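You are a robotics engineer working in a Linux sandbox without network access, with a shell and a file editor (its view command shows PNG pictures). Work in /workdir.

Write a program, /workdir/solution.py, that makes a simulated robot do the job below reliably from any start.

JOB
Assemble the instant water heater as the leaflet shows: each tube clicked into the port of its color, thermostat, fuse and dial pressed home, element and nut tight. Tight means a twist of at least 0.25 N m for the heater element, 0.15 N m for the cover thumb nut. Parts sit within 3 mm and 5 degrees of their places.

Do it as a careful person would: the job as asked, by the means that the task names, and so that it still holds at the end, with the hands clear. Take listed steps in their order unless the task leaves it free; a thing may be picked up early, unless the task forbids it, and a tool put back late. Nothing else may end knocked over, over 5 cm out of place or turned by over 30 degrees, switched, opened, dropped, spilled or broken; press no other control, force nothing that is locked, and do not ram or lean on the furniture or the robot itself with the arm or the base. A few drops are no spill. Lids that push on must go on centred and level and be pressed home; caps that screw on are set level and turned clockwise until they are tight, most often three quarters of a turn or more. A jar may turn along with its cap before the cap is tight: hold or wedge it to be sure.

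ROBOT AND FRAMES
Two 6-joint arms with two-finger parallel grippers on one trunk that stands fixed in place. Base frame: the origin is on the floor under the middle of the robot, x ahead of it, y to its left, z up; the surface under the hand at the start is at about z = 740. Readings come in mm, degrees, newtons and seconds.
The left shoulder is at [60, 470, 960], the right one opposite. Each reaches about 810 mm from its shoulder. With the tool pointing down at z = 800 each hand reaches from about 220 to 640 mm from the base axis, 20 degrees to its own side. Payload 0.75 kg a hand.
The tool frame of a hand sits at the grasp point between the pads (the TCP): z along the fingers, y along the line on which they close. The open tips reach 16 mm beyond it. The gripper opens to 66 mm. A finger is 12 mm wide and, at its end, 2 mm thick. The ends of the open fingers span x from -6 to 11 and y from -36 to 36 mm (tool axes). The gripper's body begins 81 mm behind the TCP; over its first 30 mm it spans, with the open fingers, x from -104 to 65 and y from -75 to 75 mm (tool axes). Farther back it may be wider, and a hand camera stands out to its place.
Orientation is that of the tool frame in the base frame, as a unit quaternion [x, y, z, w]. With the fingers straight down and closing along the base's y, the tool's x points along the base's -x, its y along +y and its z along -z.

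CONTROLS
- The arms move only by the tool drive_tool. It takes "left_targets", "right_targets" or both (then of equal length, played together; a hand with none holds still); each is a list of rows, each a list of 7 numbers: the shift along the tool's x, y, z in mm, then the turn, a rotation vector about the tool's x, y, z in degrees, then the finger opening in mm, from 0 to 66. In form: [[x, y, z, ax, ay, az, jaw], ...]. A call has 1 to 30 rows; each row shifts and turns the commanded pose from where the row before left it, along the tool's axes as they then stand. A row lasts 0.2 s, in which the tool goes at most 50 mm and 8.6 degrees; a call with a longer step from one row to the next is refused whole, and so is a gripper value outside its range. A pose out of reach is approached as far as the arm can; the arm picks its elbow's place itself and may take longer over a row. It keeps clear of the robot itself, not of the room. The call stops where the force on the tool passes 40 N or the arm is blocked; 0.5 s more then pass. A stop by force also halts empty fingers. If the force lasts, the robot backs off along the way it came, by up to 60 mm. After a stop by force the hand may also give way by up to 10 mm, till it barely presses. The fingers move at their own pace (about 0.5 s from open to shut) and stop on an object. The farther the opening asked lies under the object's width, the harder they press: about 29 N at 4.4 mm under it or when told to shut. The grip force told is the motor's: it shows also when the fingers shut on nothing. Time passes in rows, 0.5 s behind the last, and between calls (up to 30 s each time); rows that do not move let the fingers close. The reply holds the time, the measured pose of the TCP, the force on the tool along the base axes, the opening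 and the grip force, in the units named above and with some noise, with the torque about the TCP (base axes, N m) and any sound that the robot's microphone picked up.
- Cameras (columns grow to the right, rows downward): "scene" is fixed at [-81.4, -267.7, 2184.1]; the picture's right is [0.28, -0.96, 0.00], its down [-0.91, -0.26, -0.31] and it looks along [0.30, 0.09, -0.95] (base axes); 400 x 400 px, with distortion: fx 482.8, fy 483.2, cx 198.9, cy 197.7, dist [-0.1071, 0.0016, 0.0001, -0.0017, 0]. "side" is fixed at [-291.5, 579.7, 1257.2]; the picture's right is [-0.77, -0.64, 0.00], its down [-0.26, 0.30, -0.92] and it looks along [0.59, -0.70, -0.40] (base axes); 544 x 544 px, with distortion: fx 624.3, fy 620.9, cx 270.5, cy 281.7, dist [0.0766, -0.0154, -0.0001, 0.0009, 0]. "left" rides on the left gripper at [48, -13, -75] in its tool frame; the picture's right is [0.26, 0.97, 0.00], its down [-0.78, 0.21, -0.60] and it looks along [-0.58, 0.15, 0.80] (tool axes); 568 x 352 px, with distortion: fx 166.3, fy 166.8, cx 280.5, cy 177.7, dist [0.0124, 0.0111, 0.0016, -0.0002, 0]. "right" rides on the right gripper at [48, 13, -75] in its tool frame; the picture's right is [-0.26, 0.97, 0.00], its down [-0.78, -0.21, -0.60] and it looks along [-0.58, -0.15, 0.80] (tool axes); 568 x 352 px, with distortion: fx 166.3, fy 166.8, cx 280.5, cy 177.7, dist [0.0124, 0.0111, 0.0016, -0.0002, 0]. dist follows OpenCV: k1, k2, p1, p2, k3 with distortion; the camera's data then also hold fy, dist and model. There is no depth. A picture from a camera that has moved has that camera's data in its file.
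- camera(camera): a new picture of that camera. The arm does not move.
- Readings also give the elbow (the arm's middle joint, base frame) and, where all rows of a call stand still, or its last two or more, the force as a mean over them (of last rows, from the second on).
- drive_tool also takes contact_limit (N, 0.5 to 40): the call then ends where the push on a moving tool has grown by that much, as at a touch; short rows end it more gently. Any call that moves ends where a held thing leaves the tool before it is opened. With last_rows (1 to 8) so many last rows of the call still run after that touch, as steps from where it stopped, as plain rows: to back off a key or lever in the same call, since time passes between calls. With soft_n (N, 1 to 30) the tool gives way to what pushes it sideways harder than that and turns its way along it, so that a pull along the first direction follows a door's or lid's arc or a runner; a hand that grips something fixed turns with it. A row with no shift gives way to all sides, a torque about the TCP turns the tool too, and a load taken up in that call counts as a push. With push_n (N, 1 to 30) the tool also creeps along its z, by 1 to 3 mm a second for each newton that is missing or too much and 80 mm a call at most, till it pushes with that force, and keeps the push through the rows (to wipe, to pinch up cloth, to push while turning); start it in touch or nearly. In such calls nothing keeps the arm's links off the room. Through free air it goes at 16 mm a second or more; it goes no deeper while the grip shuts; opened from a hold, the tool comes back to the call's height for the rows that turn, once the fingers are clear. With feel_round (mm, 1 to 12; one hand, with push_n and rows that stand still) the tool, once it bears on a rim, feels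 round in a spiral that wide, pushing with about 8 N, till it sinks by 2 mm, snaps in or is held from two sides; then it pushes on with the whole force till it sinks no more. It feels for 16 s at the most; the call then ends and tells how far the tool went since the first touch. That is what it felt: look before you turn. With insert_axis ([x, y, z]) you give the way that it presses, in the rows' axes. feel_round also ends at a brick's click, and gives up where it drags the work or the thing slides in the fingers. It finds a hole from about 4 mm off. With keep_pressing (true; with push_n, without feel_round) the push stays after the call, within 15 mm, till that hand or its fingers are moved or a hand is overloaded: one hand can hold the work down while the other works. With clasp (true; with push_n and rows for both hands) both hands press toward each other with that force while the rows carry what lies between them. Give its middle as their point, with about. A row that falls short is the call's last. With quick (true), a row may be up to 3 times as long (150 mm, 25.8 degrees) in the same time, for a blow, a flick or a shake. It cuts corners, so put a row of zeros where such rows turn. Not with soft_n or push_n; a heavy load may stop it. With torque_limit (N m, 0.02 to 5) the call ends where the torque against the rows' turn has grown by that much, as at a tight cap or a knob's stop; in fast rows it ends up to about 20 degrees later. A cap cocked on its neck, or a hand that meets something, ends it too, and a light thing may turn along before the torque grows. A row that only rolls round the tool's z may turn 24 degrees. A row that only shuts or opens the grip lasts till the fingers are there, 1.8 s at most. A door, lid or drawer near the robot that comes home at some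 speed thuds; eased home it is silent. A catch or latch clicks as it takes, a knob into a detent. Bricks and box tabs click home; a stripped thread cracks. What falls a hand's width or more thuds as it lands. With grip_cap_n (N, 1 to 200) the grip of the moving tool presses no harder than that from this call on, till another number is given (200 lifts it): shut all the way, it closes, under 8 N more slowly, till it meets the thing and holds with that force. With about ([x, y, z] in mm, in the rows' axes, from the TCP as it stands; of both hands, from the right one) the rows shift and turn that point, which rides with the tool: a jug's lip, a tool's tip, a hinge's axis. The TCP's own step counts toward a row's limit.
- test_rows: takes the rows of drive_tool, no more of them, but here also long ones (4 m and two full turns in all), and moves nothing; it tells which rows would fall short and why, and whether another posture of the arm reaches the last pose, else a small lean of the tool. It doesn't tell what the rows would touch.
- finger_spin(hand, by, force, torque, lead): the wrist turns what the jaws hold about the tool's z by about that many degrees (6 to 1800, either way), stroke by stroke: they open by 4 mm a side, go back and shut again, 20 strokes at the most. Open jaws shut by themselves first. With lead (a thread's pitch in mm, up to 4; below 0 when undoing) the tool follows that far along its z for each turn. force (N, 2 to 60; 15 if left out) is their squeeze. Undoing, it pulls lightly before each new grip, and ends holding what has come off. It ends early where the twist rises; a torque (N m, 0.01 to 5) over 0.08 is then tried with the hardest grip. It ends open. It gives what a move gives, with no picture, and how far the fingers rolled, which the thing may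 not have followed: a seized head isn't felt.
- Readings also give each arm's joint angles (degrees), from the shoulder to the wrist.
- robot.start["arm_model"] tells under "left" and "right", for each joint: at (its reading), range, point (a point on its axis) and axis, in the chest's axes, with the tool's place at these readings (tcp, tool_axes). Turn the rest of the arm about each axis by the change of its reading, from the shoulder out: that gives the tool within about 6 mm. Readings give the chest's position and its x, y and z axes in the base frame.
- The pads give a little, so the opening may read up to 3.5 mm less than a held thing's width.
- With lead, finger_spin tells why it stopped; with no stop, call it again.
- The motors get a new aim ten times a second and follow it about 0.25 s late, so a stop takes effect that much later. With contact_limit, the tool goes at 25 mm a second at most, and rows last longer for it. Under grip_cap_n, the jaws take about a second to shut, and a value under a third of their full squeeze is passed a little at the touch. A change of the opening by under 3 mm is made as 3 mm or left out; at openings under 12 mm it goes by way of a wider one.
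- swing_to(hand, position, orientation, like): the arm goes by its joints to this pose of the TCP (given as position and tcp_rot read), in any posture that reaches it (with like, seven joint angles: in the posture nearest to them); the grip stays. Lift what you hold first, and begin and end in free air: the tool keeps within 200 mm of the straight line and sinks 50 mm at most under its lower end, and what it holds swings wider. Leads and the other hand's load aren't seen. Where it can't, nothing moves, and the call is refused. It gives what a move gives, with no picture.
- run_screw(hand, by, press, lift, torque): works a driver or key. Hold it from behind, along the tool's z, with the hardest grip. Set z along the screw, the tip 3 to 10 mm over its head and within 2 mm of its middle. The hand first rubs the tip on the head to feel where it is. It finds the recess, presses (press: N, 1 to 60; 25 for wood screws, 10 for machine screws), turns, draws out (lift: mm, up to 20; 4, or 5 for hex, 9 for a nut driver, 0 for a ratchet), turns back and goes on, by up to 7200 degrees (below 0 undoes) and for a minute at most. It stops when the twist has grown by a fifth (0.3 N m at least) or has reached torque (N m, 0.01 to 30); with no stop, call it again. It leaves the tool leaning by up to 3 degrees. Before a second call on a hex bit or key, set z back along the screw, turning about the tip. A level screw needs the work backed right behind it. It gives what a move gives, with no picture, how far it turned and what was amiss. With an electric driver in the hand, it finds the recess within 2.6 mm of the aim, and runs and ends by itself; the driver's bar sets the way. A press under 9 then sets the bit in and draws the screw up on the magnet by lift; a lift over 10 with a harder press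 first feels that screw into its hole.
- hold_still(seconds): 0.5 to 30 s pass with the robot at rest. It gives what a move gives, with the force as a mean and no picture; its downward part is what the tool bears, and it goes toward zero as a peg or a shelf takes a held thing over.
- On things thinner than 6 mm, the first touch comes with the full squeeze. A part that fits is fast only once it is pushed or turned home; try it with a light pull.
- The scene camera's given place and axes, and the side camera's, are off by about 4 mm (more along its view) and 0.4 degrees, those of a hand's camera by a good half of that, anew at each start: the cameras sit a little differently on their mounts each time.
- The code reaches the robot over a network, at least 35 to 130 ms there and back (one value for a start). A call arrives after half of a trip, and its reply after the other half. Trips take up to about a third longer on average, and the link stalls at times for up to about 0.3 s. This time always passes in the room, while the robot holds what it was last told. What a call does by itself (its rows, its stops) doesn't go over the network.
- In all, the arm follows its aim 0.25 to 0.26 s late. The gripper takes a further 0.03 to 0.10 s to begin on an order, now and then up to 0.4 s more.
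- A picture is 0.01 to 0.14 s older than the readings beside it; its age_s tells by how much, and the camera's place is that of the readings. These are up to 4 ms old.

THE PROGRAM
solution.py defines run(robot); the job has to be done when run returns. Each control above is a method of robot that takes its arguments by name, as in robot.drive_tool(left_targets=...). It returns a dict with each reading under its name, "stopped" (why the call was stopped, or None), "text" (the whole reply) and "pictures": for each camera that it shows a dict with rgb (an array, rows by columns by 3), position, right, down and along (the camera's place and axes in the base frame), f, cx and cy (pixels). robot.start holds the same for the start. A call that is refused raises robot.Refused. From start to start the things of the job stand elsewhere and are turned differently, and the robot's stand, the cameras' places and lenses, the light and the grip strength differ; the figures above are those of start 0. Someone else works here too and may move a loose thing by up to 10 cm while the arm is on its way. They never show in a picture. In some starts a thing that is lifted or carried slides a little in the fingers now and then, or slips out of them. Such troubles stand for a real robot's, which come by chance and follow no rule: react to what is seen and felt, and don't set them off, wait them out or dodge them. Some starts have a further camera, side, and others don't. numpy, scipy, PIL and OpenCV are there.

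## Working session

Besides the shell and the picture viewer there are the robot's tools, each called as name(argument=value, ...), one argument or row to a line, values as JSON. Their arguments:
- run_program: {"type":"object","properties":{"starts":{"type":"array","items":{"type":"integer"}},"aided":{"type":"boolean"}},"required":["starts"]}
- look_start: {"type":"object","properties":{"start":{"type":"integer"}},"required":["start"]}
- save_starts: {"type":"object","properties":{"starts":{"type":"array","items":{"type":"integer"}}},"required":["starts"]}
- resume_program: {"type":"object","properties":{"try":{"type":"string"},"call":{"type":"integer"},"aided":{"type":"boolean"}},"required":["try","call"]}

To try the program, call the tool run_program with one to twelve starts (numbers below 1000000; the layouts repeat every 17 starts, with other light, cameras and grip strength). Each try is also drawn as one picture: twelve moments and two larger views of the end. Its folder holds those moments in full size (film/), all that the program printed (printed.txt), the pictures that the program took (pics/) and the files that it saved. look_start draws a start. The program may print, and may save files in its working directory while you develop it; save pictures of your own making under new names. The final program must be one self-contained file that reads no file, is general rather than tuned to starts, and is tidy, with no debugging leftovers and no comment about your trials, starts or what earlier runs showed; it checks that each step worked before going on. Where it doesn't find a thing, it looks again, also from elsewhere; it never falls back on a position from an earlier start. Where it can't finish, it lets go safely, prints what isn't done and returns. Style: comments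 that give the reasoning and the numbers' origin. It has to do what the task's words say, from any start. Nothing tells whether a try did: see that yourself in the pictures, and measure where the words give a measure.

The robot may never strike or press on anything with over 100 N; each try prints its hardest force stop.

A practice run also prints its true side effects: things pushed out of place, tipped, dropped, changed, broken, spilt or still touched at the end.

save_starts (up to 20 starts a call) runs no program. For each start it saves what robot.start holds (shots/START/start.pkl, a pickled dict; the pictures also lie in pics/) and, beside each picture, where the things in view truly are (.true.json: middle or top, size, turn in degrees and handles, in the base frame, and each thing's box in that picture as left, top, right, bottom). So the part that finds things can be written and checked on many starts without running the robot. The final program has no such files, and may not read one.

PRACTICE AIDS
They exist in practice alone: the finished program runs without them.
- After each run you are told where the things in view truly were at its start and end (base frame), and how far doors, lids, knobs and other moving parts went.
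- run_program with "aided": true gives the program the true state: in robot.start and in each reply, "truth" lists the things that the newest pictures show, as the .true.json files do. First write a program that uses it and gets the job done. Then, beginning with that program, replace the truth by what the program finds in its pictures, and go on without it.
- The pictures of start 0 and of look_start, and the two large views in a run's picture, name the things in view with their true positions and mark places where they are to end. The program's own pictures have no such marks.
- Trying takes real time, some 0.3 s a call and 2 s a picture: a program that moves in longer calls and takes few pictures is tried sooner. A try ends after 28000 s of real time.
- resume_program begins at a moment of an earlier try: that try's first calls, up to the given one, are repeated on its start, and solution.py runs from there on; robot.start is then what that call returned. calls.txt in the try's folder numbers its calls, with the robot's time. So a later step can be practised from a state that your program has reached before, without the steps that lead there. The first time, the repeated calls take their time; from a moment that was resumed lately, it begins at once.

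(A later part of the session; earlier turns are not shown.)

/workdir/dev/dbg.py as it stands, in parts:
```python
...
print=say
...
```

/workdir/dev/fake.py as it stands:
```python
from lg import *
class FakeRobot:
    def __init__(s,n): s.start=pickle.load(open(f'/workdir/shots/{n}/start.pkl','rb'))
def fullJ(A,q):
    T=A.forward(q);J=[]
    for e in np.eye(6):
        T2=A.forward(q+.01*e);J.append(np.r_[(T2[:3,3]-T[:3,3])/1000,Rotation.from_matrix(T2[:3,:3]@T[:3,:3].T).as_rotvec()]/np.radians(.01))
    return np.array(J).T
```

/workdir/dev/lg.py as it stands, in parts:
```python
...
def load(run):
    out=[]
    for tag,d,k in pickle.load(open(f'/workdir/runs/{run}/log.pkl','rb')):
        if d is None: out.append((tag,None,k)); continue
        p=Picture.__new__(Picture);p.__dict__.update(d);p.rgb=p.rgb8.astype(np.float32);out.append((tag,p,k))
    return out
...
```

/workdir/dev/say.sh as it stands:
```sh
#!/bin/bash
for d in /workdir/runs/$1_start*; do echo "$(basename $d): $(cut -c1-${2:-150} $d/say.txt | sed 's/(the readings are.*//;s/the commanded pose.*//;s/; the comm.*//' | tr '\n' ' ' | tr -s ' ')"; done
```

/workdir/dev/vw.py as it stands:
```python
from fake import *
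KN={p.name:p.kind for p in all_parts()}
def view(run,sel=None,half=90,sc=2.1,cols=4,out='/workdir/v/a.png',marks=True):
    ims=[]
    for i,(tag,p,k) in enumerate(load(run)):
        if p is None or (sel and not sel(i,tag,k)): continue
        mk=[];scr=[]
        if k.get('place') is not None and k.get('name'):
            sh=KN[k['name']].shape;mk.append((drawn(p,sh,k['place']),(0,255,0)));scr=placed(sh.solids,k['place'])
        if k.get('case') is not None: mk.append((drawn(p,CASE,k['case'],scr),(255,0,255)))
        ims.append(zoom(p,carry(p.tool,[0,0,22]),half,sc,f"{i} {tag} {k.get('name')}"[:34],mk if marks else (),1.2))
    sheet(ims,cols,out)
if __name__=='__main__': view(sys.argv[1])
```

run_program(
  starts=[24,38,22,23,26,27,28,34,35,36,37,39],
)

```text
start 24: the program ran to its end; ended at 2434 s after 1398 calls; force stops 3, the hardest at 40 N; side effects: none; picture: runs/031_start24/film.png
truly, at the start (base frame, mm): instant heater case middle [453.0, -33.0, 839.0], turned -17.0 degrees; heater gasket middle [326.0, 286.0, 748.0], turned -89.0 degrees; port collet middle [408.0, -298.0, 751.0], turned -85.0 degrees; port collet middle [415.0, -368.0, 751.0], turned -85.0 degrees; port collet middle [421.0, -438.0, 751.0], turned -85.0 degrees; wiring cover middle [517.0, 219.0, 768.0], turned -89.0 degrees; heater element middle [332.0, 146.0, 790.0], turned -89.0 degrees; thermostat middle [332.0, 216.0, 766.0], turned -89.0 degrees; thermal fuse middle [401.0, 287.0, 752.0], turned -89.0 degrees; cover thumb nut middle [330.0, -326.0, 750.0], turned -85.0 degrees; thermostat dial middle [340.0, -425.0, 751.0], turned -85.0 degrees; blue inlet tube middle [508.0, -289.0, 794.0], turned -85.0 degrees; white vent tube middle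 [514.0, -359.0, 794.0], turned -85.0 degrees; red outlet tube middle [521.0, -428.0, 794.0], turned -85.0 degrees; tube tray middle [435.0, -366.0, 757.0], turned -85.0 degrees; heater tray middle [432.0, 218.0, 778.0], turned -89.0 degrees
truly, at the end (base frame, mm): instant heater case middle [453.0, -33.0, 839.0], turned -17.0 degrees; heater gasket middle [401.0, -39.0, 883.0], turned 152.0 degrees; port collet middle [467.0, 13.0, 892.0], turned -3.0 degrees; port collet middle [519.0, -4.0, 892.0], turned -38.0 degrees; port collet middle [414.0, 29.0, 892.0], turned 121.0 degrees; wiring cover middle [447.0, -52.0, 903.0], turned -17.0 degrees; heater element middle [402.0, -39.0, 861.0], turned -105.0 degrees; thermostat middle [501.0, -53.0, 902.0], turned 163.0 degrees; thermal fuse middle [490.0, -90.0, 887.0], turned -106.0 degrees; cover thumb nut middle [453.0, -54.0, 934.0], turned -112.0 degrees; thermostat dial middle [501.0, -53.0, 922.0], turned 136.0 degrees; blue inlet tube middle [414.0, 29.0, 929.0], turned -59.0 degrees; white vent tube middle [467.0, 13.0, 929.0], turned -40.0 degrees; red outlet tube middle [519.0, -4.0, 929.0], turned 148.0 degrees; tube tray middle [435.0, -366.0, 757.0], turned -85.0 degrees; heater tray middle [431.0, 217.0, 778.0], turned -89.0 degrees

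start 38: the program ran to its end; ended at 2069 s after 1198 calls; force stops 1, the hardest at 40 N; side effects: none; picture: runs/031_start38/film.png
truly, at the start (base frame, mm): instant heater case middle [435.0, -65.0, 839.0], turned -61.0 degrees; heater gasket middle [332.0, 266.0, 748.0], turned -83.0 degrees; port collet middle [401.0, -258.0, 751.0], turned -87.0 degrees; port collet middle [405.0, -328.0, 751.0], turned -87.0 degrees; port collet middle [409.0, -398.0, 751.0], turned -87.0 degrees; wiring cover middle [529.0, 219.0, 768.0], turned -83.0 degrees; heater element middle [353.0, 127.0, 790.0], turned -83.0 degrees; thermostat middle [345.0, 197.0, 766.0], turned -83.0 degrees; thermal fuse middle [407.0, 275.0, 752.0], turned -83.0 degrees; cover thumb nut middle [322.0, -282.0, 750.0], turned -87.0 degrees; thermostat dial middle [328.0, -382.0, 751.0], turned -87.0 degrees; blue inlet tube middle [501.0, -253.0, 794.0], turned -87.0 degrees; white vent tube middle [505.0, -323.0, 794.0], turned -87.0 degrees; red outlet tube middle [509.0, -392.0, 794.0], turned -87.0 degrees; tube tray middle [425.0, -327.0, 757.0], turned -87.0 degrees; heater tray middle [445.0, 209.0, 778.0], turned -83.0 degrees
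truly, at the end (base frame, mm): instant heater case middle [432.0, -65.0, 839.0], turned -61.0 degrees; heater gasket middle [392.0, -34.0, 883.0], turned -112.0 degrees; port collet middle [501.0, -89.0, 892.0], turned -2.0 degrees; port collet middle [447.0, 7.0, 892.0], turned -38.0 degrees; port collet middle [474.0, -42.0, 892.0], turned -69.0 degrees; wiring cover middle [416.0, -74.0, 903.0], turned -62.0 degrees; heater element middle [392.0, -33.0, 861.0], turned -109.0 degrees; thermostat middle [454.0, -112.0, 902.0], turned -60.0 degrees; thermal fuse middle [420.0, -131.0, 887.0], turned -157.0 degrees; cover thumb nut middle [418.0, -80.0, 934.0], turned -103.0 degrees; thermostat dial middle [454.0, -112.0, 922.0], turned -105.0 degrees; blue inlet tube middle [447.0, 7.0, 929.0], turned -62.0 degrees; white vent tube middle [474.0, -41.0, 929.0], turned -57.0 degrees; red outlet tube middle [501.0, -89.0, 929.0], turned -57.0 degrees; tube tray middle [425.0, -327.0, 757.0], turned -87.0 degrees; heater tray middle [445.0, 209.0, 778.0], turned -83.0 degrees

start 22: the program ran to its end; ended at 1962 s after 1148 calls; force stops 1, the hardest at 40 N; side effects: none; picture: runs/031_start22/film.png
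truly, at the start (base frame, mm): instant heater case middle [460.0, -72.0, 839.0], turned -58.0 degrees; heater gasket middle [354.0, 288.0, 748.0], turned -96.0 degrees; port collet middle [396.0, -265.0, 751.0], turned -91.0 degrees; port collet middle [394.0, -335.0, 751.0], turned -91.0 degrees; port collet middle [392.0, -405.0, 751.0], turned -91.0 degrees; wiring cover middle [501.0, 168.0, 768.0], turned 11.0 degrees; heater element middle [344.0, 148.0, 790.0], turned -96.0 degrees; thermostat middle [351.0, 218.0, 766.0], turned -96.0 degrees; thermal fuse middle [429.0, 279.0, 752.0], turned -96.0 degrees; cover thumb nut middle [315.0, -283.0, 750.0], turned -91.0 degrees; thermostat dial middle [313.0, -383.0, 751.0], turned -91.0 degrees; blue inlet tube middle [496.0, -267.0, 794.0], turned -91.0 degrees; white vent tube middle [494.0, -337.0, 794.0], turned -91.0 degrees; red outlet tube middle [492.0, -407.0, 794.0], turned -91.0 degrees; tube tray middle [414.0, -335.0, 757.0], turned -91.0 degrees; heater tray middle [451.0, 207.0, 778.0], turned -96.0 degrees
truly, at the end (base frame, mm): instant heater case middle [460.0, -72.0, 839.0], turned -57.0 degrees; heater gasket middle [418.0, -43.0, 883.0], turned -160.0 degrees; port collet middle [530.0, -93.0, 892.0], turned -35.0 degrees; port collet middle [500.0, -47.0, 892.0], turned -8.0 degrees; port collet middle [470.0, 0.0, 892.0], turned 69.0 degrees; wiring cover middle [444.0, -83.0, 903.0], turned -60.0 degrees; heater element middle [417.0, -43.0, 861.0], turned -122.0 degrees; thermostat middle [484.0, -119.0, 902.0], turned -57.0 degrees; thermal fuse middle [452.0, -139.0, 887.0], turned 175.0 degrees; cover thumb nut middle [446.0, -88.0, 934.0], turned -109.0 degrees; thermostat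 dial middle [484.0, -119.0, 922.0], turned -106.0 degrees; blue inlet tube middle [470.0, 0.0, 929.0], turned -76.0 degrees; white vent tube middle [500.0, -46.0, 929.0], turned -54.0 degrees; red outlet tube middle [530.0, -92.0, 929.0], turned -66.0 degrees; tube tray middle [414.0, -336.0, 757.0], turned -92.0 degrees; heater tray middle [451.0, 207.0, 778.0], turned -96.0 degrees

start 23: the program ran to its end; ended at 2495 s after 1436 calls; force stops 0; side effects: none; picture: runs/031_start23/film.png
truly, at the start (base frame, mm): instant heater case middle [441.0, -134.0, 839.0], turned 115.0 degrees; heater gasket middle [374.0, 208.0, 748.0], turned -95.0 degrees; port collet middle [394.0, -357.0, 751.0], turned -88.0 degrees; port collet middle [396.0, -427.0, 751.0], turned -88.0 degrees; port collet middle [398.0, -497.0, 751.0], turned -88.0 degrees; wiring cover middle [558.0, 121.0, 768.0], turned -95.0 degrees; heater element middle [367.0, 68.0, 790.0], turned -95.0 degrees; thermostat middle [373.0, 137.0, 766.0], turned -95.0 degrees; thermal fuse middle [449.0, 201.0, 752.0], turned -95.0 degrees; cover thumb nut middle [314.0, -379.0, 750.0], turned -88.0 degrees; thermostat dial middle [317.0, -479.0, 751.0], turned -88.0 degrees; blue inlet tube middle [494.0, -354.0, 794.0], turned -88.0 degrees; white vent tube middle [496.0, -424.0, 794.0], turned -88.0 degrees; red outlet tube middle [498.0, -494.0, 794.0], turned -88.0 degrees; tube tray middle [416.0, -426.0, 757.0], turned -88.0 degrees
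truly, at the end (base frame, mm): instant heater case middle [440.0, -137.0, 839.0], turned 113.0 degrees; heater gasket middle [477.0, -172.0, 883.0], turned 112.0 degrees; port collet middle [418.0, -207.0, 892.0], turned 28.0 degrees; port collet middle [396.0, -157.0, 892.0], turned -109.0 degrees; port collet middle [374.0, -106.0, 892.0], turned 62.0 degrees; wiring cover middle [459.0, -129.0, 903.0], turned 115.0 degrees; heater element middle [477.0, -172.0, 861.0], turned -93.0 degrees; thermostat middle [424.0, -88.0, 902.0], turned -66.0 degrees; thermal fuse middle [459.0, -72.0, 887.0], turned -178.0 degrees; cover thumb nut middle [456.0, -124.0, 934.0], turned 137.0 degrees; thermostat dial middle [424.0, -88.0, 922.0], turned -7.0 degrees; blue inlet tube middle [418.0, -207.0, 929.0], turned -65.0 degrees; white vent tube middle [396.0, -156.0, 929.0], turned -50.0 degrees; red outlet tube middle [374.0, -106.0, 929.0], turned -17.0 degrees; tube tray middle [416.0, -426.0, 757.0], turned -89.0 degrees; heater tray middle [473.0, 128.0, 778.0], turned -95.0 degrees

start 26: the program ran to its end; ended at 2101 s after 1151 calls; force stops 2, the hardest at 40 N; side effects: none; picture: runs/031_start26/film.png
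truly, at the start (base frame, mm): instant heater case middle [435.0, -135.0, 839.0], turned -29.0 degrees; heater gasket middle [358.0, 210.0, 748.0], turned -88.0 degrees; port collet middle [401.0, -362.0, 751.0], turned -91.0 degrees; port collet middle [399.0, -432.0, 751.0], turned -91.0 degrees; port collet middle [397.0, -502.0, 751.0], turned -91.0 degrees; wiring cover middle [550.0, 145.0, 768.0], turned -88.0 degrees; heater element middle [367.0, 70.0, 790.0], turned -88.0 degrees; thermostat middle [365.0, 140.0, 766.0], turned -88.0 degrees; thermal fuse middle [433.0, 212.0, 752.0], turned -88.0 degrees; cover thumb nut middle [320.0, -380.0, 750.0], turned -91.0 degrees; thermostat dial middle [318.0, -480.0, 751.0], turned -91.0 degrees; blue inlet tube middle [501.0, -365.0, 794.0], turned -91.0 degrees; white vent tube middle [499.0, -435.0, 794.0], turned -91.0 degrees; red outlet tube middle [497.0, -505.0, 794.0], turned -91.0 degrees; heater tray middle [465.0, 143.0, 778.0], turned -88.0 degrees; tube tray middle [419.0, -433.0, 757.0], turned -91.0 degrees
truly, at the end (base frame, mm): instant heater case middle [435.0, -135.0, 839.0], turned -29.0 degrees; heater gasket middle [385.0, -130.0, 883.0], turned 148.0 degrees; port collet middle [459.0, -93.0, 892.0], turned -137.0 degrees; port collet middle [411.0, -66.0, 892.0], turned -109.0 degrees; port collet middle [507.0, -120.0, 892.0], turned 21.0 degrees; wiring cover middle [426.0, -152.0, 903.0], turned -28.0 degrees; heater element middle [385.0, -130.0, 861.0], turned -130.0 degrees; thermostat middle [478.0, -165.0, 902.0], turned 150.0 degrees; thermal fuse middle [460.0, -198.0, 887.0], turned -146.0 degrees; cover thumb nut middle [431.0, -155.0, 934.0], turned -73.0 degrees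; thermostat dial middle [478.0, -165.0, 922.0], turned -62.0 degrees; blue inlet tube middle [411.0, -66.0, 929.0], turned -55.0 degrees; white vent tube middle [459.0, -93.0, 929.0], turned -103.0 degrees; red outlet tube middle [507.0, -120.0, 929.0], turned -47.0 degrees; tube tray middle [420.0, -433.0, 757.0], turned -91.0 degrees; heater tray middle [464.0, 142.0, 778.0], turned -88.0 degrees

start 27: the program ran to its end; ended at 2194 s after 1215 calls; force stops 2, the hardest at 42 N; side effects: none; picture: runs/031_start27/film.png
truly, at the start (base frame, mm): instant heater case middle [413.0, -127.0, 839.0], turned -114.0 degrees; heater gasket middle [310.0, 195.0, 748.0], turned -85.0 degrees; port collet middle [418.0, -331.0, 751.0], turned -90.0 degrees; port collet middle [418.0, -401.0, 751.0], turned -90.0 degrees; port collet middle [419.0, -471.0, 751.0], turned -90.0 degrees; wiring cover middle [505.0, 142.0, 768.0], turned -85.0 degrees; heater element middle [327.0, 56.0, 790.0], turned -85.0 degrees; thermostat middle [321.0, 126.0, 766.0], turned -85.0 degrees; thermal fuse middle [384.0, 202.0, 752.0], turned -85.0 degrees; cover thumb nut middle [338.0, -352.0, 750.0], turned -90.0 degrees; thermostat dial middle [339.0, -452.0, 751.0], turned -90.0 degrees; blue inlet tube middle [518.0, -330.0, 794.0], turned -90.0 degrees; white vent tube middle [518.0, -400.0, 794.0], turned -90.0 degrees; red outlet tube middle [519.0, -470.0, 794.0], turned -90.0 degrees; tube tray middle [438.0, -401.0, 757.0], turned -90.0 degrees; heater tray middle [420.0, 135.0, 778.0], turned -85.0 degrees
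truly, at the end (base frame, mm): instant heater case middle [412.0, -126.0, 839.0], turned -114.0 degrees; heater gasket middle [412.0, -74.0, 883.0], turned -179.0 degrees; port collet middle [433.0, -196.0, 892.0], turned 24.0 degrees; port collet middle [455.0, -145.0, 892.0], turned -152.0 degrees; port collet middle [478.0, -95.0, 892.0], turned 28.0 degrees; wiring cover middle [393.0, -118.0, 903.0], turned -115.0 degrees; heater element middle [413.0, -74.0, 861.0], turned -101.0 degrees; thermostat middle [386.0, -171.0, 902.0], turned -114.0 degrees; thermal fuse middle [351.0, -155.0, 887.0], turned 148.0 degrees; cover thumb nut middle [391.0, -123.0, 934.0], turned -76.0 degrees; thermostat dial middle [386.0, -171.0, 922.0], turned -40.0 degrees; blue inlet tube middle [478.0, -95.0, 929.0], turned -68.0 degrees; white vent tube middle [455.0, -145.0, 929.0], turned -54.0 degrees; red outlet tube middle [433.0, -195.0, 929.0], turned -57.0 degrees; tube tray middle [438.0, -401.0, 757.0], turned -90.0 degrees; heater tray middle [420.0, 134.0, 778.0], turned -85.0 degrees

start 28: the program ran to its end; ended at 1893 s after 1100 calls; force stops 0; side effects: none; picture: runs/031_start28/film.png
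truly, at the start (base frame, mm): instant heater case middle [438.0, -139.0, 839.0], turned 93.0 degrees; heater gasket middle [335.0, 230.0, 748.0], turned -94.0 degrees; port collet middle [420.0, -365.0, 751.0], turned -99.0 degrees; port collet middle [409.0, -434.0, 751.0], turned -99.0 degrees; port collet middle [398.0, -503.0, 751.0], turned -99.0 degrees; wiring cover middle [519.0, 146.0, 768.0], turned -94.0 degrees; heater element middle [329.0, 90.0, 790.0], turned -94.0 degrees; thermostat middle [334.0, 160.0, 766.0], turned -94.0 degrees; thermal fuse middle [409.0, 224.0, 752.0], turned -94.0 degrees; cover thumb nut middle [338.0, -372.0, 750.0], turned -99.0 degrees; thermostat dial middle [322.0, -471.0, 751.0], turned -99.0 degrees; blue inlet tube middle [519.0, -381.0, 794.0], turned -99.0 degrees; white vent tube middle [508.0, -450.0, 794.0], turned -99.0 degrees; red outlet tube middle [496.0, -520.0, 794.0], turned -99.0 degrees; tube tray middle [429.0, -438.0, 757.0], turned -99.0 degrees; heater tray middle [434.0, 152.0, 778.0], turned -94.0 degrees
truly, at the end (base frame, mm): instant heater case middle [438.0, -139.0, 839.0], turned 93.0 degrees; heater gasket middle [461.0, -185.0, 883.0], turned 162.0 degrees; port collet middle [387.0, -87.0, 892.0], turned -131.0 degrees; port collet middle [393.0, -197.0, 892.0], turned -135.0 degrees; port collet middle [390.0, -142.0, 892.0], turned 45.0 degrees; wiring cover middle [458.0, -139.0, 903.0], turned 92.0 degrees; heater element middle [461.0, -185.0, 861.0], turned -136.0 degrees; thermostat middle [441.0, -87.0, 902.0], turned -86.0 degrees; thermal fuse middle [479.0, -85.0, 887.0], turned 153.0 degrees; cover thumb nut middle [458.0, -132.0, 934.0], turned -73.0 degrees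; thermostat dial middle [441.0, -87.0, 922.0], turned -23.0 degrees; blue inlet tube middle [393.0, -197.0, 929.0], turned -83.0 degrees; white vent tube middle [390.0, -142.0, 929.0], turned -52.0 degrees; red outlet tube middle [388.0, -87.0, 929.0], turned -52.0 degrees; tube tray middle [429.0, -437.0, 757.0], turned -99.0 degrees; heater tray middle [433.0, 152.0, 778.0], turned -94.0 degrees

start 34: the program ran to its end; ended at 1884 s after 1125 calls; force stops 3, the hardest at 41 N; side effects: none; picture: runs/031_start34/film.png
truly, at the start (base frame, mm): instant heater case middle [368.0, -94.0, 839.0], turned 16.0 degrees; heater gasket middle [275.0, 240.0, 748.0], turned -79.0 degrees; port collet middle [355.0, -264.0, 751.0], turned -90.0 degrees; port collet middle [355.0, -334.0, 751.0], turned -90.0 degrees; port collet middle [355.0, -404.0, 751.0], turned -90.0 degrees; wiring cover middle [475.0, 209.0, 768.0], turned -79.0 degrees; heater element middle [308.0, 103.0, 790.0], turned -79.0 degrees; thermostat middle [294.0, 172.0, 766.0], turned -79.0 degrees; thermal fuse middle [348.0, 254.0, 752.0], turned -79.0 degrees; cover thumb nut middle [275.0, -284.0, 750.0], turned -90.0 degrees; thermostat dial middle [275.0, -384.0, 751.0], turned -90.0 degrees; blue inlet tube middle [455.0, -264.0, 794.0], turned -90.0 degrees; white vent tube middle [455.0, -334.0, 794.0], turned -90.0 degrees; red outlet tube middle [455.0, -404.0, 794.0], turned -90.0 degrees; tube tray middle [375.0, -334.0, 757.0], turned -90.0 degrees; heater tray middle [392.0, 192.0, 778.0], turned -79.0 degrees
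truly, at the end (base frame, mm): instant heater case middle [369.0, -95.0, 839.0], turned 16.0 degrees; heater gasket middle [329.0, -127.0, 883.0], turned 81.0 degrees; port collet middle [303.0, -63.0, 892.0], turned 58.0 degrees; port collet middle [356.0, -48.0, 892.0], turned -151.0 degrees; port collet middle [408.0, -34.0, 892.0], turned -151.0 degrees; wiring cover middle [374.0, -115.0, 903.0], turned 15.0 degrees; heater element middle [329.0, -127.0, 861.0], turned -91.0 degrees; thermostat middle [420.0, -86.0, 902.0], turned -164.0 degrees; thermal fuse middle [430.0, -122.0, 887.0], turned 92.0 degrees; cover thumb nut middle [380.0, -113.0, 934.0], turned -83.0 degrees; thermostat dial middle [420.0, -86.0, 922.0], turned -60.0 degrees; blue inlet tube middle [303.0, -63.0, 929.0], turned -61.0 degrees; white vent tube middle [356.0, -49.0, 929.0], turned -57.0 degrees; red outlet tube middle [409.0, -34.0, 929.0], turned -57.0 degrees; tube tray middle [375.0, -334.0, 757.0], turned -90.0 degrees; heater tray middle [392.0, 191.0, 778.0], turned -79.0 degrees

start 35: the program ran to its end; ended at 2467 s after 1482 calls; force stops 1, the hardest at 40 N; side effects: inst inlet is still touched; picture: runs/031_start35/film.png
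truly, at the start (base frame, mm): instant heater case middle [384.0, -59.0, 839.0], turned -64.0 degrees; heater gasket middle [292.0, 272.0, 748.0], turned -89.0 degrees; port collet middle [366.0, -287.0, 751.0], turned -98.0 degrees; port collet middle [356.0, -357.0, 751.0], turned -98.0 degrees; port collet middle [346.0, -426.0, 751.0], turned -98.0 degrees; wiring cover middle [482.0, 204.0, 768.0], turned -89.0 degrees; heater element middle [298.0, 132.0, 790.0], turned -89.0 degrees; thermostat middle [297.0, 202.0, 766.0], turned -89.0 degrees; thermal fuse middle [367.0, 272.0, 752.0], turned -89.0 degrees; cover thumb nut middle [284.0, -295.0, 750.0], turned -98.0 degrees; thermostat dial middle [270.0, -394.0, 751.0], turned -98.0 degrees; blue inlet tube middle [465.0, -302.0, 794.0], turned -98.0 degrees; white vent tube middle [455.0, -371.0, 794.0], turned -98.0 degrees; red outlet tube middle [445.0, -440.0, 794.0], turned -98.0 degrees; heater tray middle [397.0, 203.0, 778.0], turned -89.0 degrees; tube tray middle [376.0, -359.0, 757.0], turned -98.0 degrees
truly, at the end (base frame, mm): instant heater case middle [383.0, -59.0, 839.0], turned -64.0 degrees; heater gasket middle [345.0, -25.0, 883.0], turned -156.0 degrees; port collet middle [426.0, -38.0, 892.0], turned -87.0 degrees; port collet middle [449.0, -87.0, 892.0], turned -126.0 degrees; port collet middle [402.0, 11.0, 892.0], turned -39.0 degrees; wiring cover middle [364.0, -68.0, 903.0], turned -62.0 degrees; heater element middle [345.0, -25.0, 861.0], turned -109.0 degrees; thermostat middle [401.0, -108.0, 902.0], turned -63.0 degrees; thermal fuse middle [367.0, -124.0, 887.0], turned 178.0 degrees; cover thumb nut middle [368.0, -73.0, 934.0], turned -99.0 degrees; thermostat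 dial middle [401.0, -108.0, 922.0], turned -5.0 degrees; blue inlet tube middle [332.0, -388.0, 1040.0], turned -74.0 degrees; white vent tube middle [455.0, -371.0, 794.0], turned -98.0 degrees; red outlet tube middle [445.0, -440.0, 794.0], turned -98.0 degrees; tube tray middle [376.0, -360.0, 757.0], turned -98.0 degrees; heater tray middle [398.0, 203.0, 778.0], turned -89.0 degrees

start 36: the program ran to its end; ended at 2026 s after 1183 calls; force stops 1, the hardest at 41 N; side effects: none; picture: runs/031_start36/film.png
truly, at the start (base frame, mm): instant heater case middle [416.0, -111.0, 839.0], turned 23.0 degrees; heater gasket middle [368.0, 210.0, 748.0], turned -85.0 degrees; port collet middle [413.0, -337.0, 751.0], turned -93.0 degrees; port collet middle [410.0, -407.0, 751.0], turned -93.0 degrees; port collet middle [407.0, -476.0, 751.0], turned -93.0 degrees; wiring cover middle [563.0, 157.0, 768.0], turned -85.0 degrees; heater element middle [385.0, 71.0, 790.0], turned -85.0 degrees; thermostat middle [379.0, 141.0, 766.0], turned -85.0 degrees; thermal fuse middle [443.0, 216.0, 752.0], turned -85.0 degrees; cover thumb nut middle [333.0, -353.0, 750.0], turned -93.0 degrees; thermostat dial middle [328.0, -453.0, 751.0], turned -93.0 degrees; blue inlet tube middle [513.0, -341.0, 794.0], turned -93.0 degrees; white vent tube middle [510.0, -411.0, 794.0], turned -93.0 degrees; red outlet tube middle [507.0, -481.0, 794.0], turned -93.0 degrees; heater tray middle [479.0, 149.0, 778.0], turned -85.0 degrees; tube tray middle [430.0, -407.0, 757.0], turned -93.0 degrees
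truly, at the end (base frame, mm): instant heater case middle [416.0, -112.0, 839.0], turned 23.0 degrees; heater gasket middle [379.0, -148.0, 883.0], turned -159.0 degrees; port collet middle [448.0, -46.0, 892.0], turned -87.0 degrees; port collet middle [347.0, -89.0, 892.0], turned -124.0 degrees; port collet middle [397.0, -67.0, 892.0], turned 18.0 degrees; wiring cover middle [423.0, -130.0, 903.0], turned 22.0 degrees; heater element middle [380.0, -148.0, 861.0], turned -79.0 degrees; thermostat middle [466.0, -96.0, 902.0], turned -157.0 degrees; thermal fuse middle [480.0, -131.0, 887.0], turned 101.0 degrees; cover thumb nut middle [429.0, -128.0, 934.0], turned -87.0 degrees; thermostat dial middle [466.0, -96.0, 922.0], turned -62.0 degrees; blue inlet tube middle [346.0, -88.0, 929.0], turned -57.0 degrees; white vent tube middle [397.0, -67.0, 929.0], turned -48.0 degrees; red outlet tube middle [448.0, -46.0, 929.0], turned -42.0 degrees; tube tray middle [431.0, -407.0, 757.0], turned -93.0 degrees; heater tray middle [479.0, 149.0, 778.0], turned -85.0 degrees

start 37: the program ran to its end; ended at 2102 s after 1215 calls; force stops 1, the hardest at 40 N; side effects: none; picture: runs/031_start37/film.png
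truly, at the start (base frame, mm): instant heater case middle [459.0, -69.0, 839.0], turned -121.0 degrees; heater gasket middle [321.0, 271.0, 748.0], turned -93.0 degrees; port collet middle [404.0, -272.0, 751.0], turned -90.0 degrees; port collet middle [404.0, -342.0, 751.0], turned -90.0 degrees; port collet middle [404.0, -412.0, 751.0], turned -90.0 degrees; wiring cover middle [506.0, 190.0, 768.0], turned -93.0 degrees; heater element middle [318.0, 131.0, 790.0], turned -93.0 degrees; thermostat middle [322.0, 201.0, 766.0], turned -93.0 degrees; thermal fuse middle [396.0, 267.0, 752.0], turned -93.0 degrees; cover thumb nut middle [324.0, -292.0, 750.0], turned -90.0 degrees; thermostat dial middle [324.0, -392.0, 751.0], turned -90.0 degrees; blue inlet tube middle [504.0, -271.0, 794.0], turned -90.0 degrees; white vent tube middle [504.0, -341.0, 794.0], turned -90.0 degrees; red outlet tube middle [504.0, -411.0, 794.0], turned -90.0 degrees; heater tray middle [422.0, 195.0, 778.0], turned -93.0 degrees; tube tray middle [424.0, -342.0, 757.0], turned -90.0 degrees
truly, at the end (base frame, mm): instant heater case middle [455.0, -66.0, 839.0], turned -118.0 degrees; heater gasket middle [459.0, -15.0, 883.0], turned 91.0 degrees; port collet middle [472.0, -137.0, 892.0], turned 21.0 degrees; port collet middle [497.0, -88.0, 892.0], turned -47.0 degrees; port collet middle [523.0, -40.0, 892.0], turned 49.0 degrees; wiring cover middle [438.0, -56.0, 903.0], turned -118.0 degrees; heater element middle [460.0, -15.0, 861.0], turned -103.0 degrees; thermostat middle [426.0, -109.0, 902.0], turned -118.0 degrees; thermal fuse middle [393.0, -91.0, 887.0], turned 121.0 degrees; cover thumb nut middle [435.0, -62.0, 934.0], turned -103.0 degrees;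 thermostat dial middle [426.0, -109.0, 922.0], turned -60.0 degrees; blue inlet tube middle [523.0, -40.0, 929.0], turned -57.0 degrees; white vent tube middle [497.0, -88.0, 929.0], turned -71.0 degrees; red outlet tube middle [472.0, -137.0, 929.0], turned -60.0 degrees; tube tray middle [423.0, -342.0, 757.0], turned -90.0 degrees; heater tray middle [421.0, 195.0, 778.0], turned -93.0 degrees

start 39: the program ran to its end; ended at 1990 s after 1161 calls; force stops 1, the hardest at 40 N; side effects: none; picture: runs/031_start39/film.png
truly, at the start (base frame, mm): instant heater case middle [460.0, -72.0, 839.0], turned -58.0 degrees; heater gasket middle [354.0, 288.0, 748.0], turned -96.0 degrees; port collet middle [396.0, -265.0, 751.0], turned -91.0 degrees; port collet middle [394.0, -335.0, 751.0], turned -91.0 degrees; port collet middle [392.0, -405.0, 751.0], turned -91.0 degrees; wiring cover middle [501.0, 168.0, 768.0], turned 11.0 degrees; heater element middle [344.0, 148.0, 790.0], turned -96.0 degrees; thermostat middle [351.0, 218.0, 766.0], turned -96.0 degrees; thermal fuse middle [429.0, 279.0, 752.0], turned -96.0 degrees; cover thumb nut middle [315.0, -283.0, 750.0], turned -91.0 degrees; thermostat dial middle [313.0, -383.0, 751.0], turned -91.0 degrees; blue inlet tube middle [496.0, -267.0, 794.0], turned -91.0 degrees; white vent tube middle [494.0, -337.0, 794.0], turned -91.0 degrees; red outlet tube middle [492.0, -407.0, 794.0], turned -91.0 degrees; tube tray middle [414.0, -335.0, 757.0], turned -91.0 degrees; heater tray middle [451.0, 207.0, 778.0], turned -96.0 degrees
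truly, at the end (base frame, mm): instant heater case middle [458.0, -72.0, 839.0], turned -57.0 degrees; heater gasket middle [415.0, -42.0, 883.0], turned -142.0 degrees; port collet middle [527.0, -92.0, 892.0], turned -36.0 degrees; port collet middle [468.0, 0.0, 892.0], turned 37.0 degrees; port collet middle [497.0, -46.0, 892.0], turned -3.0 degrees; wiring cover middle [441.0, -82.0, 903.0], turned -59.0 degrees; heater element middle [415.0, -43.0, 861.0], turned -97.0 degrees; thermostat middle [481.0, -118.0, 902.0], turned -57.0 degrees; thermal fuse middle [449.0, -139.0, 887.0], turned 175.0 degrees; cover thumb nut middle [444.0, -88.0, 934.0], turned -88.0 degrees; thermostat dial middle [481.0, -118.0, 922.0], turned -107.0 degrees; blue inlet tube middle [468.0, 1.0, 929.0], turned -76.0 degrees; white vent tube middle [498.0, -46.0, 929.0], turned -56.0 degrees; red outlet tube middle [528.0, -92.0, 929.0], turned -64.0 degrees; tube tray middle [414.0, -335.0, 757.0], turned -91.0 degrees; heater tray middle [451.0, 207.0, 778.0], turned -96.0 degrees
```

```bash
cd /workdir; dev/say.sh 031 170
```

```text
031_start22: gas:r0+-0.0 ele:l21+0.6 the:r0-+c fus:r0+c ! 1032 stopped in row 4 (right hand): the force on the tool passed its limit at 40 N col:r15+0.0 col:r12+-0.7 col:r9+-1.0 cov:r0+0.1 thu:r0+0.1 dia:r0+c blu:r21+c whi:r18+c red:r15+c 
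031_start23:  ! 235 stopped in row 6 (left hand): the held thing left the tool; Trouble: stopped in row 6 (left hand): the held thing left the tool; t 235 ['rest_cover', 'set_down', 'approach', 'hover', 'travel', 'move', 'travel', 'follow', 'send'] Trouble: the gasket does not go into its seat. t 533 ------- ['install', 'put_in'] gas:r0+0.1 ele:r12u+0.7 Trouble: the thermostat does not go into its seat. t 1169 ???++--+ ['install', 'put_in'] the:r0+c fus:r0+c col:r0+0.4 col:r0+0.4 col:r0+-0.5 cov:r0+0.1 Trouble: the thumb nut is not where it was seen. t 1712 ['install', 'put_in', 'fetch', 'take', 'pick', 'straddle', 'ss', 'see_standing'] thu:r0+0.6 dia:r0+c HOOK 9 [-0.55 0.01 -0.29 -0.19 -0.24 0.3 ] 35 red:r0-+c whi:r0u+c blu:r0+c 
031_start24: gas:r0+u+0.1 ele:l15+0.8 the:r18?-+c ! 969 stopped in row 6 (right hand): the force on the tool passed its limit at 40 N Trouble: the fuse does not go into its seat. t 1000 +++ ['install', 'put_in'] Trouble: the fuse does not go into its seat. t 1133 +++ ['install', 'put_in'] fus:r0+c ! 1351 stopped in row 6 (right hand): the force on the tool passed its limit at 40 N col:l24+-0.5 col:l12+-0.4 ! 1636 stopped in row 6 (left hand): the force on the tool passed its limit at 40 N col:l0+-0.8 HOOK 6 [-0.28 0.26 -0.07 -0.16 -0.03 -0.07] 30 cov:r6+0.1 thu:r6+0.0 dia:r12+c red:r30u+c whi:r24+c blu:r18+c 
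031_start26: gas:r0+0.3 ele:r12u+0.8 the:r0-+c fus:r0?+c ! 1080 stopped in row 4 (right hand): the force on the tool passed its limit at 40 N col:r0+-0.4 ! 1158 stopped in row 6 (right hand): the force on the tool passed its limit at 40 N col:r0+0.8 col:r0+1.0 cov:r0+-0.1 thu:r0+0.4 dia:r0+c HOOK 9 [ 1.47 -0.18 0.88 -0.08 -0.06 0.09] 35 red:r6+c whi:r0+c blu:r0u+c 
031_start27: gas:r0+-0.0 ele:r6+1.0 Trouble: the thermostat does not go into its seat. t 900 -?-??-??-??-??-?- ['install', 'put_in'] the:r0?+c fus:r0????+c col:r0+0.4 ! 1275 stopped in row 5 (right hand): the force on the tool passed its limit at 42 N col:r0+uu-0.6 ! 1370 stopped in row 6 (right hand): the force on the tool passed its limit at 40 N col:r0???+1.4 HOOK 6 [-0.01 0.21 0.48 0.04 0.15 -0.28] 25 cov:r0+0.2 thu:r0??+0.2 dia:r0+c blu:r6+c whi:r0uu+c red:r0+c 
031_start28: gas:r0+0.1 ele:r15+0.9 the:r0+c fus:r0+c col:r0+0.3 col:r0+1.1 col:r0+-0.7 cov:r0+0.0 thu:r0+-0.0 dia:r0+c red:r0+c whi:r0+c blu:r0+c 
031_start34: gas:r0+0.0 ele:r15+1.0 the:r0+c fus:r0+c ! 943 stopped in row 6 (right hand): the force on the tool passed its limit at 40 N col:r0+0.8 ! 1028 stopped in row 6 (right hand): the force on the tool passed its limit at 41 N col:r0+0.6 col:r0+0.2 cov:r0+-0.4 thu:r0+0.1 ! 1622 stopped in row 3 (right hand): the force on the tool passed its limit at 40 N Trouble: stopped in row 3 (right hand): the force on the tool passed its limit at 40 N t 1622 ['install', 'put_in', 'fetch', 'take', 'pick', 'straddle', 'touch_down', 'dip', 'send'] dia:r0+c red:r6u+c whi:r0+c blu:r0u+c 
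031_start35: gas:l0+0.1 ele:l6+0.4 the:r0?-+c fus:r0?+c ! 928 stopped in row 6 (left hand): the force on the tool passed its limit at 40 N col:r6+-0.5 col:r6+0.6 col:r0+0.4 cov:r0+0.3 thu:r0+0.7 dia:r0+c Trouble: a move was refused (row 1 steps farther than a row can; nothing moved). t 1746 + ['call', '_answer', 'persist', 'install', 'put_in', 'insert', 'approach', 'lower', 'dip', 'send', 'call'] Trouble: a move was refused (row 1 steps farther than a row can; nothing moved). t 1838 +-? ['call', '_answer', 'persist', 'install', 'put_in', 'insert', 'approach', 'lower', 'dip', 'send', 'call'] Trouble: a move was refused (row 1 steps farther than a row can; nothing moved). t 1895 ?+? ['call', '_answer', 'persist', 'install', 'put_in', 'insert', 'approach', 'lower', 'dip', 'send', 'call'] Trouble: a move was refused (row 1 steps farther than a row can; nothing moved). t 2011 ?-?+? ['call', '_answer', 'persist', 'install', 'put_in', 'insert', 'approach', 'lower', 'dip', 'send', 'call'] Trouble: a move was refused (row 1 steps farther than a row can; nothing moved). t 2156 ?+?+? ['call', '_answer', 'persist', 'install', 'put_in', 'insert', 'approach', 'lower', 'dip', 'send', 'call'] Trouble: a move was refused (row 1 steps farther than a row can; nothing moved). t 2266 ?+?+? ['call', '_answer', 'persist', 'install', 'put_in', 'insert', 'approach', 'lower', 'dip', 'send', 'call'] Trouble: a move was refused (row 1 steps farther than a row can; nothing moved). t 2408 ?-?+?+? ['call', '_answer', 'persist', 'install', 'put_in', 'insert', 'approach', 'lower', 'dip', 'send', 'call'] Trouble: a move was refused (row 1 steps farther than a row can; nothing moved). t 2426 ? ['call', '_answer', 'persist', 'install', 'put_in', 'insert', 'approach', 'lower', 'dip', 'send', 'call'] Not done: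 blue tube, white tube, red tube Trouble: nothing was felt under the hand. 
031_start36: gas:r0+0.1 ele:r15+1.0 the:r0?+c fus:r0+c col:r0+-0.0 ! 1189 stopped in row 6 (right hand): the force on the tool passed its limit at 41 N col:r0+0.7 col:r0+0.7 cov:r0+-0.3 thu:r0+0.2 dia:r0+c red:r9+c whi:r0+c blu:r0+c 
031_start37: gas:l15+0.2 ele:r21+0.5 the:r0+c fus:r0?+c ! 1125 stopped in row 5 (right hand): the force on the tool passed its limit at 40 N col:r18+-0.5 col:r6+-0.3 col:r0+0.9 HOOK 6 [ 0.19 0.02 0.23 0.11 -0.06 -0.08] 23 cov:r0+0.3 thu:r0+0.3 dia:r0+c blu:r24+c whi:r12+c red:r0+c 
031_start38: gas:l9+uuu-0.1 ele:l15u+0.4 the:r0---+c Trouble: the fuse is not where it was seen. t 799 ['hand_over', 'take', 'pick', 'straddle', 'ss', 'see_standing'] fus:r0+c ! 1036 stopped in row 6 (left hand): the force on the tool passed its limit at 40 N col:r12+0.4 col:r9-+-0.6 col:r9+-0.8 HOOK 6 [ 0.11 0.15 0.41 -0.04 -0.11 -0.14] 24 cov:r0+0.2 thu:r0+0.2 dia:r0+c blu:r21+c whi:r15+c red:r12+c 
031_start39: gas:r0+0.1 ele:l21+0.1 the:r0+c fus:r0???+c ! 1039 stopped in row 5 (right hand): the force on the tool passed its limit at 40 N col:r15+-0.6 col:r12?+-0.8 col:r9+-0.8 cov:r0+-0.1 Trouble: the thumb nut is not where it was seen. t 1292 ['install', 'put_in', 'fetch', 'take', 'pick', 'straddle', 'ss', 'see_standing'] thu:r0+0.4 dia:r0+c blu:r21+c whi:r18+c red:r15+c 
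```

```bash
cd /workdir/dev; cat lq.py; python3 lq.py 031_start35 1660 1750 | cut -c1-200 | tail -60; python3 - <<'E'
from vw import *
L=load('031_start35');i0=[i for i,(t,p,k) in enumerate(L) if t=='done' and k['name']=='dial'][0]
idx=[i for i,(t,p,k) in enumerate(L) if i>i0 and p is not None][:12];print(idx)
view('031_start35',lambda i,t,k:i in idx,half=110,sc=1.7,cols=4)
E
```

```text
from fake import *
import sys
L=load(sys.argv[1]);t0,t1=float(sys.argv[2]),float(sys.argv[3]);t=0
for i,(tag,p,k) in enumerate(L):
    if tag in('stroke','trial','find','done'): continue
    if p is None: t=k['t']
    if not t0<=t<=t1: continue
    if p is not None: print(i,'PIC',tag,k.get('name'));continue
    print(i,'%.0f'%t,k['side'][0],tag[:6].ljust(6),k['q'].round(1),'a-q',(k['aim']-k['q']).round(1),carry(k['tool'],PINCH).round(1),'%.0f'%k['open'],'Fz%.0f'%k['F'][2],k['text'][:40])
986 1661 r ease   [ 45.8  31.6  68.9   2.3  81.4 -52.2] a-q [-0.  -1.2 -0.8 -0.1  0.1  0. ] [ 409.5 -114.3  916.2] 28 Fz-5 
987 1662 r grip   [ 45.9  31.6  68.8   2.2  81.6 -52.1] a-q [-0.  -1.2 -0.7  0.  -0.1 -0. ] [ 409.5 -114.7  916.5] 39 Fz-3 
988 1664 r follow [ 45.9  31.2  66.2   2.2  84.3 -52.1] a-q [-0.  -1.3 -0.6  0.   0.3 -0. ] [ 410.2 -113.4  933.6] 39 Fz-0 
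990 PIC seated collet for the blue port
991 1667 r follow [ 45.9  28.2  66.1   1.9  85.3 -52.1] a-q [-0.1 -1.4 -0.7  0.2  0.  -0.1] [ 409.3 -116.1  959.9] 32 Fz-4 
992 1673 r follow [ 21.8   3.4 106.6   0.2  41.   10.5] a-q [ 0.1 -0.9 -0.5  0.1 -0.1 -0.1] [ 493.9 -301.8  967.1] 32 Fz1 
993 1675 r follow [ 21.9  15.7 106.6   0.9  41.2   9.9] a-q [ 0.  -1.  -0.3 -0.6 -0.4  0.5] [ 484.1 -303.4  868.3] 32 Fz-1 
994 PIC standing blue tube
995 1679 r dip    [ 22.   20.6 106.6   0.2  40.9  10.6] a-q [-0.  -0.2 -0.3  0.2 -0.1 -0.2] [ 476.4 -307.5  829.3] 32 Fz3 
996 1680 r dip    [ 22.   21.3 106.6   0.2  41.   10.6] a-q [-0.  -0.2 -0.4  0.1 -0.1 -0.2] [ 474.3 -308.5  823.4] 32 Fz3 
997 PIC standing blue tube
998 1682 r dip    [ 22.   22.  106.6   0.2  41.3  10.5] a-q [-0.  -0.4 -0.4  0.1 -0.4 -0.1] [ 471.9 -309.5  818.3] 32 Fz2 
999 1683 r dip    [ 21.9  21.8 106.7   0.5  41.1  10.4] a-q [ 0.  -1.7 -0.4 -0.2 -0.2 -0.1] [ 472.4 -309.   819.2] 32 Fz-5 
1000 1684 r grip   [ 21.9  21.7 106.6   0.4  41.2  10.5] a-q [ 0.  -1.5 -0.3 -0.1 -0.3 -0.1] [ 473.5 -308.8  821. ] 12 Fz-1 
1001 1687 r follow [ 21.9  17.1 103.6   0.7  48.7   9.8] a-q [-0.  -1.1 -0.4 -0.1 -0.2  0.4] [ 474.2 -308.3  865.8] 12 Fz-3 
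1002 1690 r follow [ 21.9  -4.7 103.6   0.7  48.9   9.7] a-q [ 0.1 -0.8 -0.9 -0.  -0.1  0. ] [ 477.  -307.7 1037.3] 12 Fz-2 
1003 1694 r follow [53.3 35.2 40.9  3.2 85.2  0.4] a-q [-0.1 -0.8 -1.2 -0.3  0.2 -0.1] [ 406.6   -1.8 1041.5] 12 Fz1 
1004 PIC seated collet for the blue port
1005 1696 r follow [53.3 38.9 34.1  2.9 90.2  0.4] a-q [-0.  -0.9 -1.2 -0.   0.3  0.1] [ 408.4   -1.  1039.7] 12 Fz6 
1006 PIC held blue tube
1007 1698 r follow [53.2 42.  36.5  3.1 89.   0.4] a-q [-0.1 -0.9 -1.2  0.  -0.1 -0.1] [408.9   0.9 994.3] 12 Fz-2 
1008 1700 r nudge  [53.2 41.9 36.8  2.8 88.1  0.5] a-q [-0.1 -0.8 -1.4  0.3  0.4 -0.1] [411.6   2.3 995.4] 12 Fz1 
1009 1701 r dip    [53.3 42.1 36.9  2.9 88.   0.4] a-q [-0.2  0.  -1.5  0.2  0.5 -0. ] [411.2   3.  992.4] 12 Fz-2 
1010 1702 r dip    [53.2 43.2 36.4  3.1 88.3  0.4] a-q [-0.1 -0.3 -1.1 -0.1  0.2  0. ] [411.2   3.6 984.1] 12 Fz2 
1011 1704 r nudge  [53.2 43.5 36.2  3.  88.8  0.5] a-q [-0.1 -0.6 -0.9  0.  -0.2 -0.1] [410.8   2.2 981.1] 12 Fz-2 
1012 1706 r nudge  [53.2 43.4 36.5  2.8 88.3  0.4] a-q [-0.1 -0.5 -1.2  0.1  0.3 -0.1] [412.2   2.8 981. ] 12 Fz2 
1013 1707 r nudge  [53.2 43.2 36.8  3.  88.4  0.5] a-q [-0.1 -0.4 -1.5 -0.1  0.4 -0.2] [410.9   2.3 980.6] 12 Fz1 
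1014 1708 r dip    [53.2 43.7 36.7  3.  88.4  0.5] a-q [-0.1 -0.1 -1.4 -0.   0.4 -0.2] [411.2   2.4 976.2] 12 Fz-2 
1015 1710 r dip    [53.2 43.8 36.7  3.  88.3  0.5] a-q [-0.1  0.1 -1.4 -0.   0.5 -0.2] [411.5   2.6 975.4] 12 Fz3 
1016 1714 r circle [53.2 44.3 36.9  3.  88.7  0.5] a-q [-0.1 -0.4 -1.6 -0.   0.1 -0.2] [410.7   1.2 968.8] 12 Fz-3 
1017 1715 r dip    [53.2 44.6 37.   2.9 88.2  0.5] a-q [-0.1 -0.  -1.7  0.   0.6 -0.2] [411.5   2.3 966. ] 12 Fz0 
1018 1719 r circle [53.2 44.9 36.9  2.9 88.3  0.5] a-q [-0.1 -0.4 -1.6  0.1  0.5 -0.2] [411.8   1.8 962.6] 12 Fz2 
1019 1720 r dip    [53.2 44.9 37.1  2.9 88.2  0.5] a-q [-0.1  0.2 -1.7  0.1  0.6 -0.2] [411.8   1.9 961.9] 12 Fz4 
1020 1724 r circle [53.1 45.9 36.1  3.  89.3  0.6] a-q [-0.  -0.8 -0.8 -0.1 -0.5 -0.2] [410.8   1.2 956.9] 12 Fz-4 
1022 1726 r ease   [53.1 45.6 36.9  3.  89.2  0.5] a-q [-0.   0.9 -0.5  0.   0.7  0. ] [409.7  -0.6 955.5] 13 Fz8 
1023 1728 r ease   [53.1 45.  38.2  3.  89.   0.4] a-q [ 0.   1.8 -0.6 -0.1  1.   0.2] [408.1  -3.4 954.3] 13 Fz16 
1024 1729 r ease   [53.1 44.4 39.7  2.9 88.9  0.5] a-q [-0.   2.5 -0.5  0.   1.1 -0.2] [405.7  -6.8 951.5] 13 Fz26 
1025 1731 r ease   [53.1 43.9 40.5  3.  88.4  0.5] a-q [ 0.  -0.8 -1.6 -0.2  0.6  0. ] [405.   -7.2 952.6] 13 Fz7 
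1026 1734 r follow [53.1 45.8 30.5  3.1 96.3  0.4] a-q [-0.  -0.2 -3.  -0.   1.4  0.2] [404.3  -7.6 986.2] 13 Fz5 
1027 1736 r follow [53.1 40.  32.8  3.  94.8  0.5] a-q [-0.  -0.6 -3.1  0.1  1.6 -0.1] [ 401.5  -11.4 1032.2] 13 Fz7 
1028 1737 r follow [53.1 38.  36.4  3.1 88.8  0.4] a-q [-0.  -1.1 -1.2  0.   0.2 -0.1] [ 408.3   -2.  1036.2] 13 Fz1 
1029 PIC held blue tube
1030 1740 r follow [ 53.1  52.4  19.5   2.3 110.5   0.4] a-q [ 0.2  2.7 -8.6  0.2  4.2  0.1] [390.9 -29.8 975.7] 13 Fz2 
1031 1742 r follow [ 53.2  55.1  18.2   2.4 111.    0.4] a-q [ 0.1  1.5 -7.3  0.1  3.6  0. ] [391.  -28.5 956.4] 13 Fz-4 
1032 1743 r nudge  [ 53.1  54.2  20.4   2.7 107.    0.2] a-q [ 0.2  2.4 -9.6  0.1  4.6  0.2] [396.5 -20.3 953.5] 13 Fz1 
1033 1745 r nudge  [ 53.2  53.2  22.1   3.  103.3   0.2] a-q [  0.1   3.4 -11.2  -0.    5.4   0.4] [401.7 -11.2 954.8] 13 Fz0 
1034 1746 r nudge  [ 53.1  53.6  21.    2.7 102.5   0.4] a-q [  0.1   3.  -10.1   0.    4.9   0.3] [405.8  -7.5 956.3] 13 Fz3 
1035 1746 r dip    [ 53.1  53.6  21.    2.7 102.5   0.4] a-q [  0.1   3.  -10.1   0.    4.9   0.3] [405.8  -7.5 956.3] 13 Fz3 
1036 1750 r follow [ 53.1  56.7  11.2   2.7 110.8   0.4] a-q [ 0.  -1.9 -0.4 -0.1  0.1  0. ] [399.2 -16.1 974.2] 13 Fz-3 
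[990, 994, 997, 1004, 1006, 1029, 1039, 1042, 1064, 1086, 1096, 1098]
```

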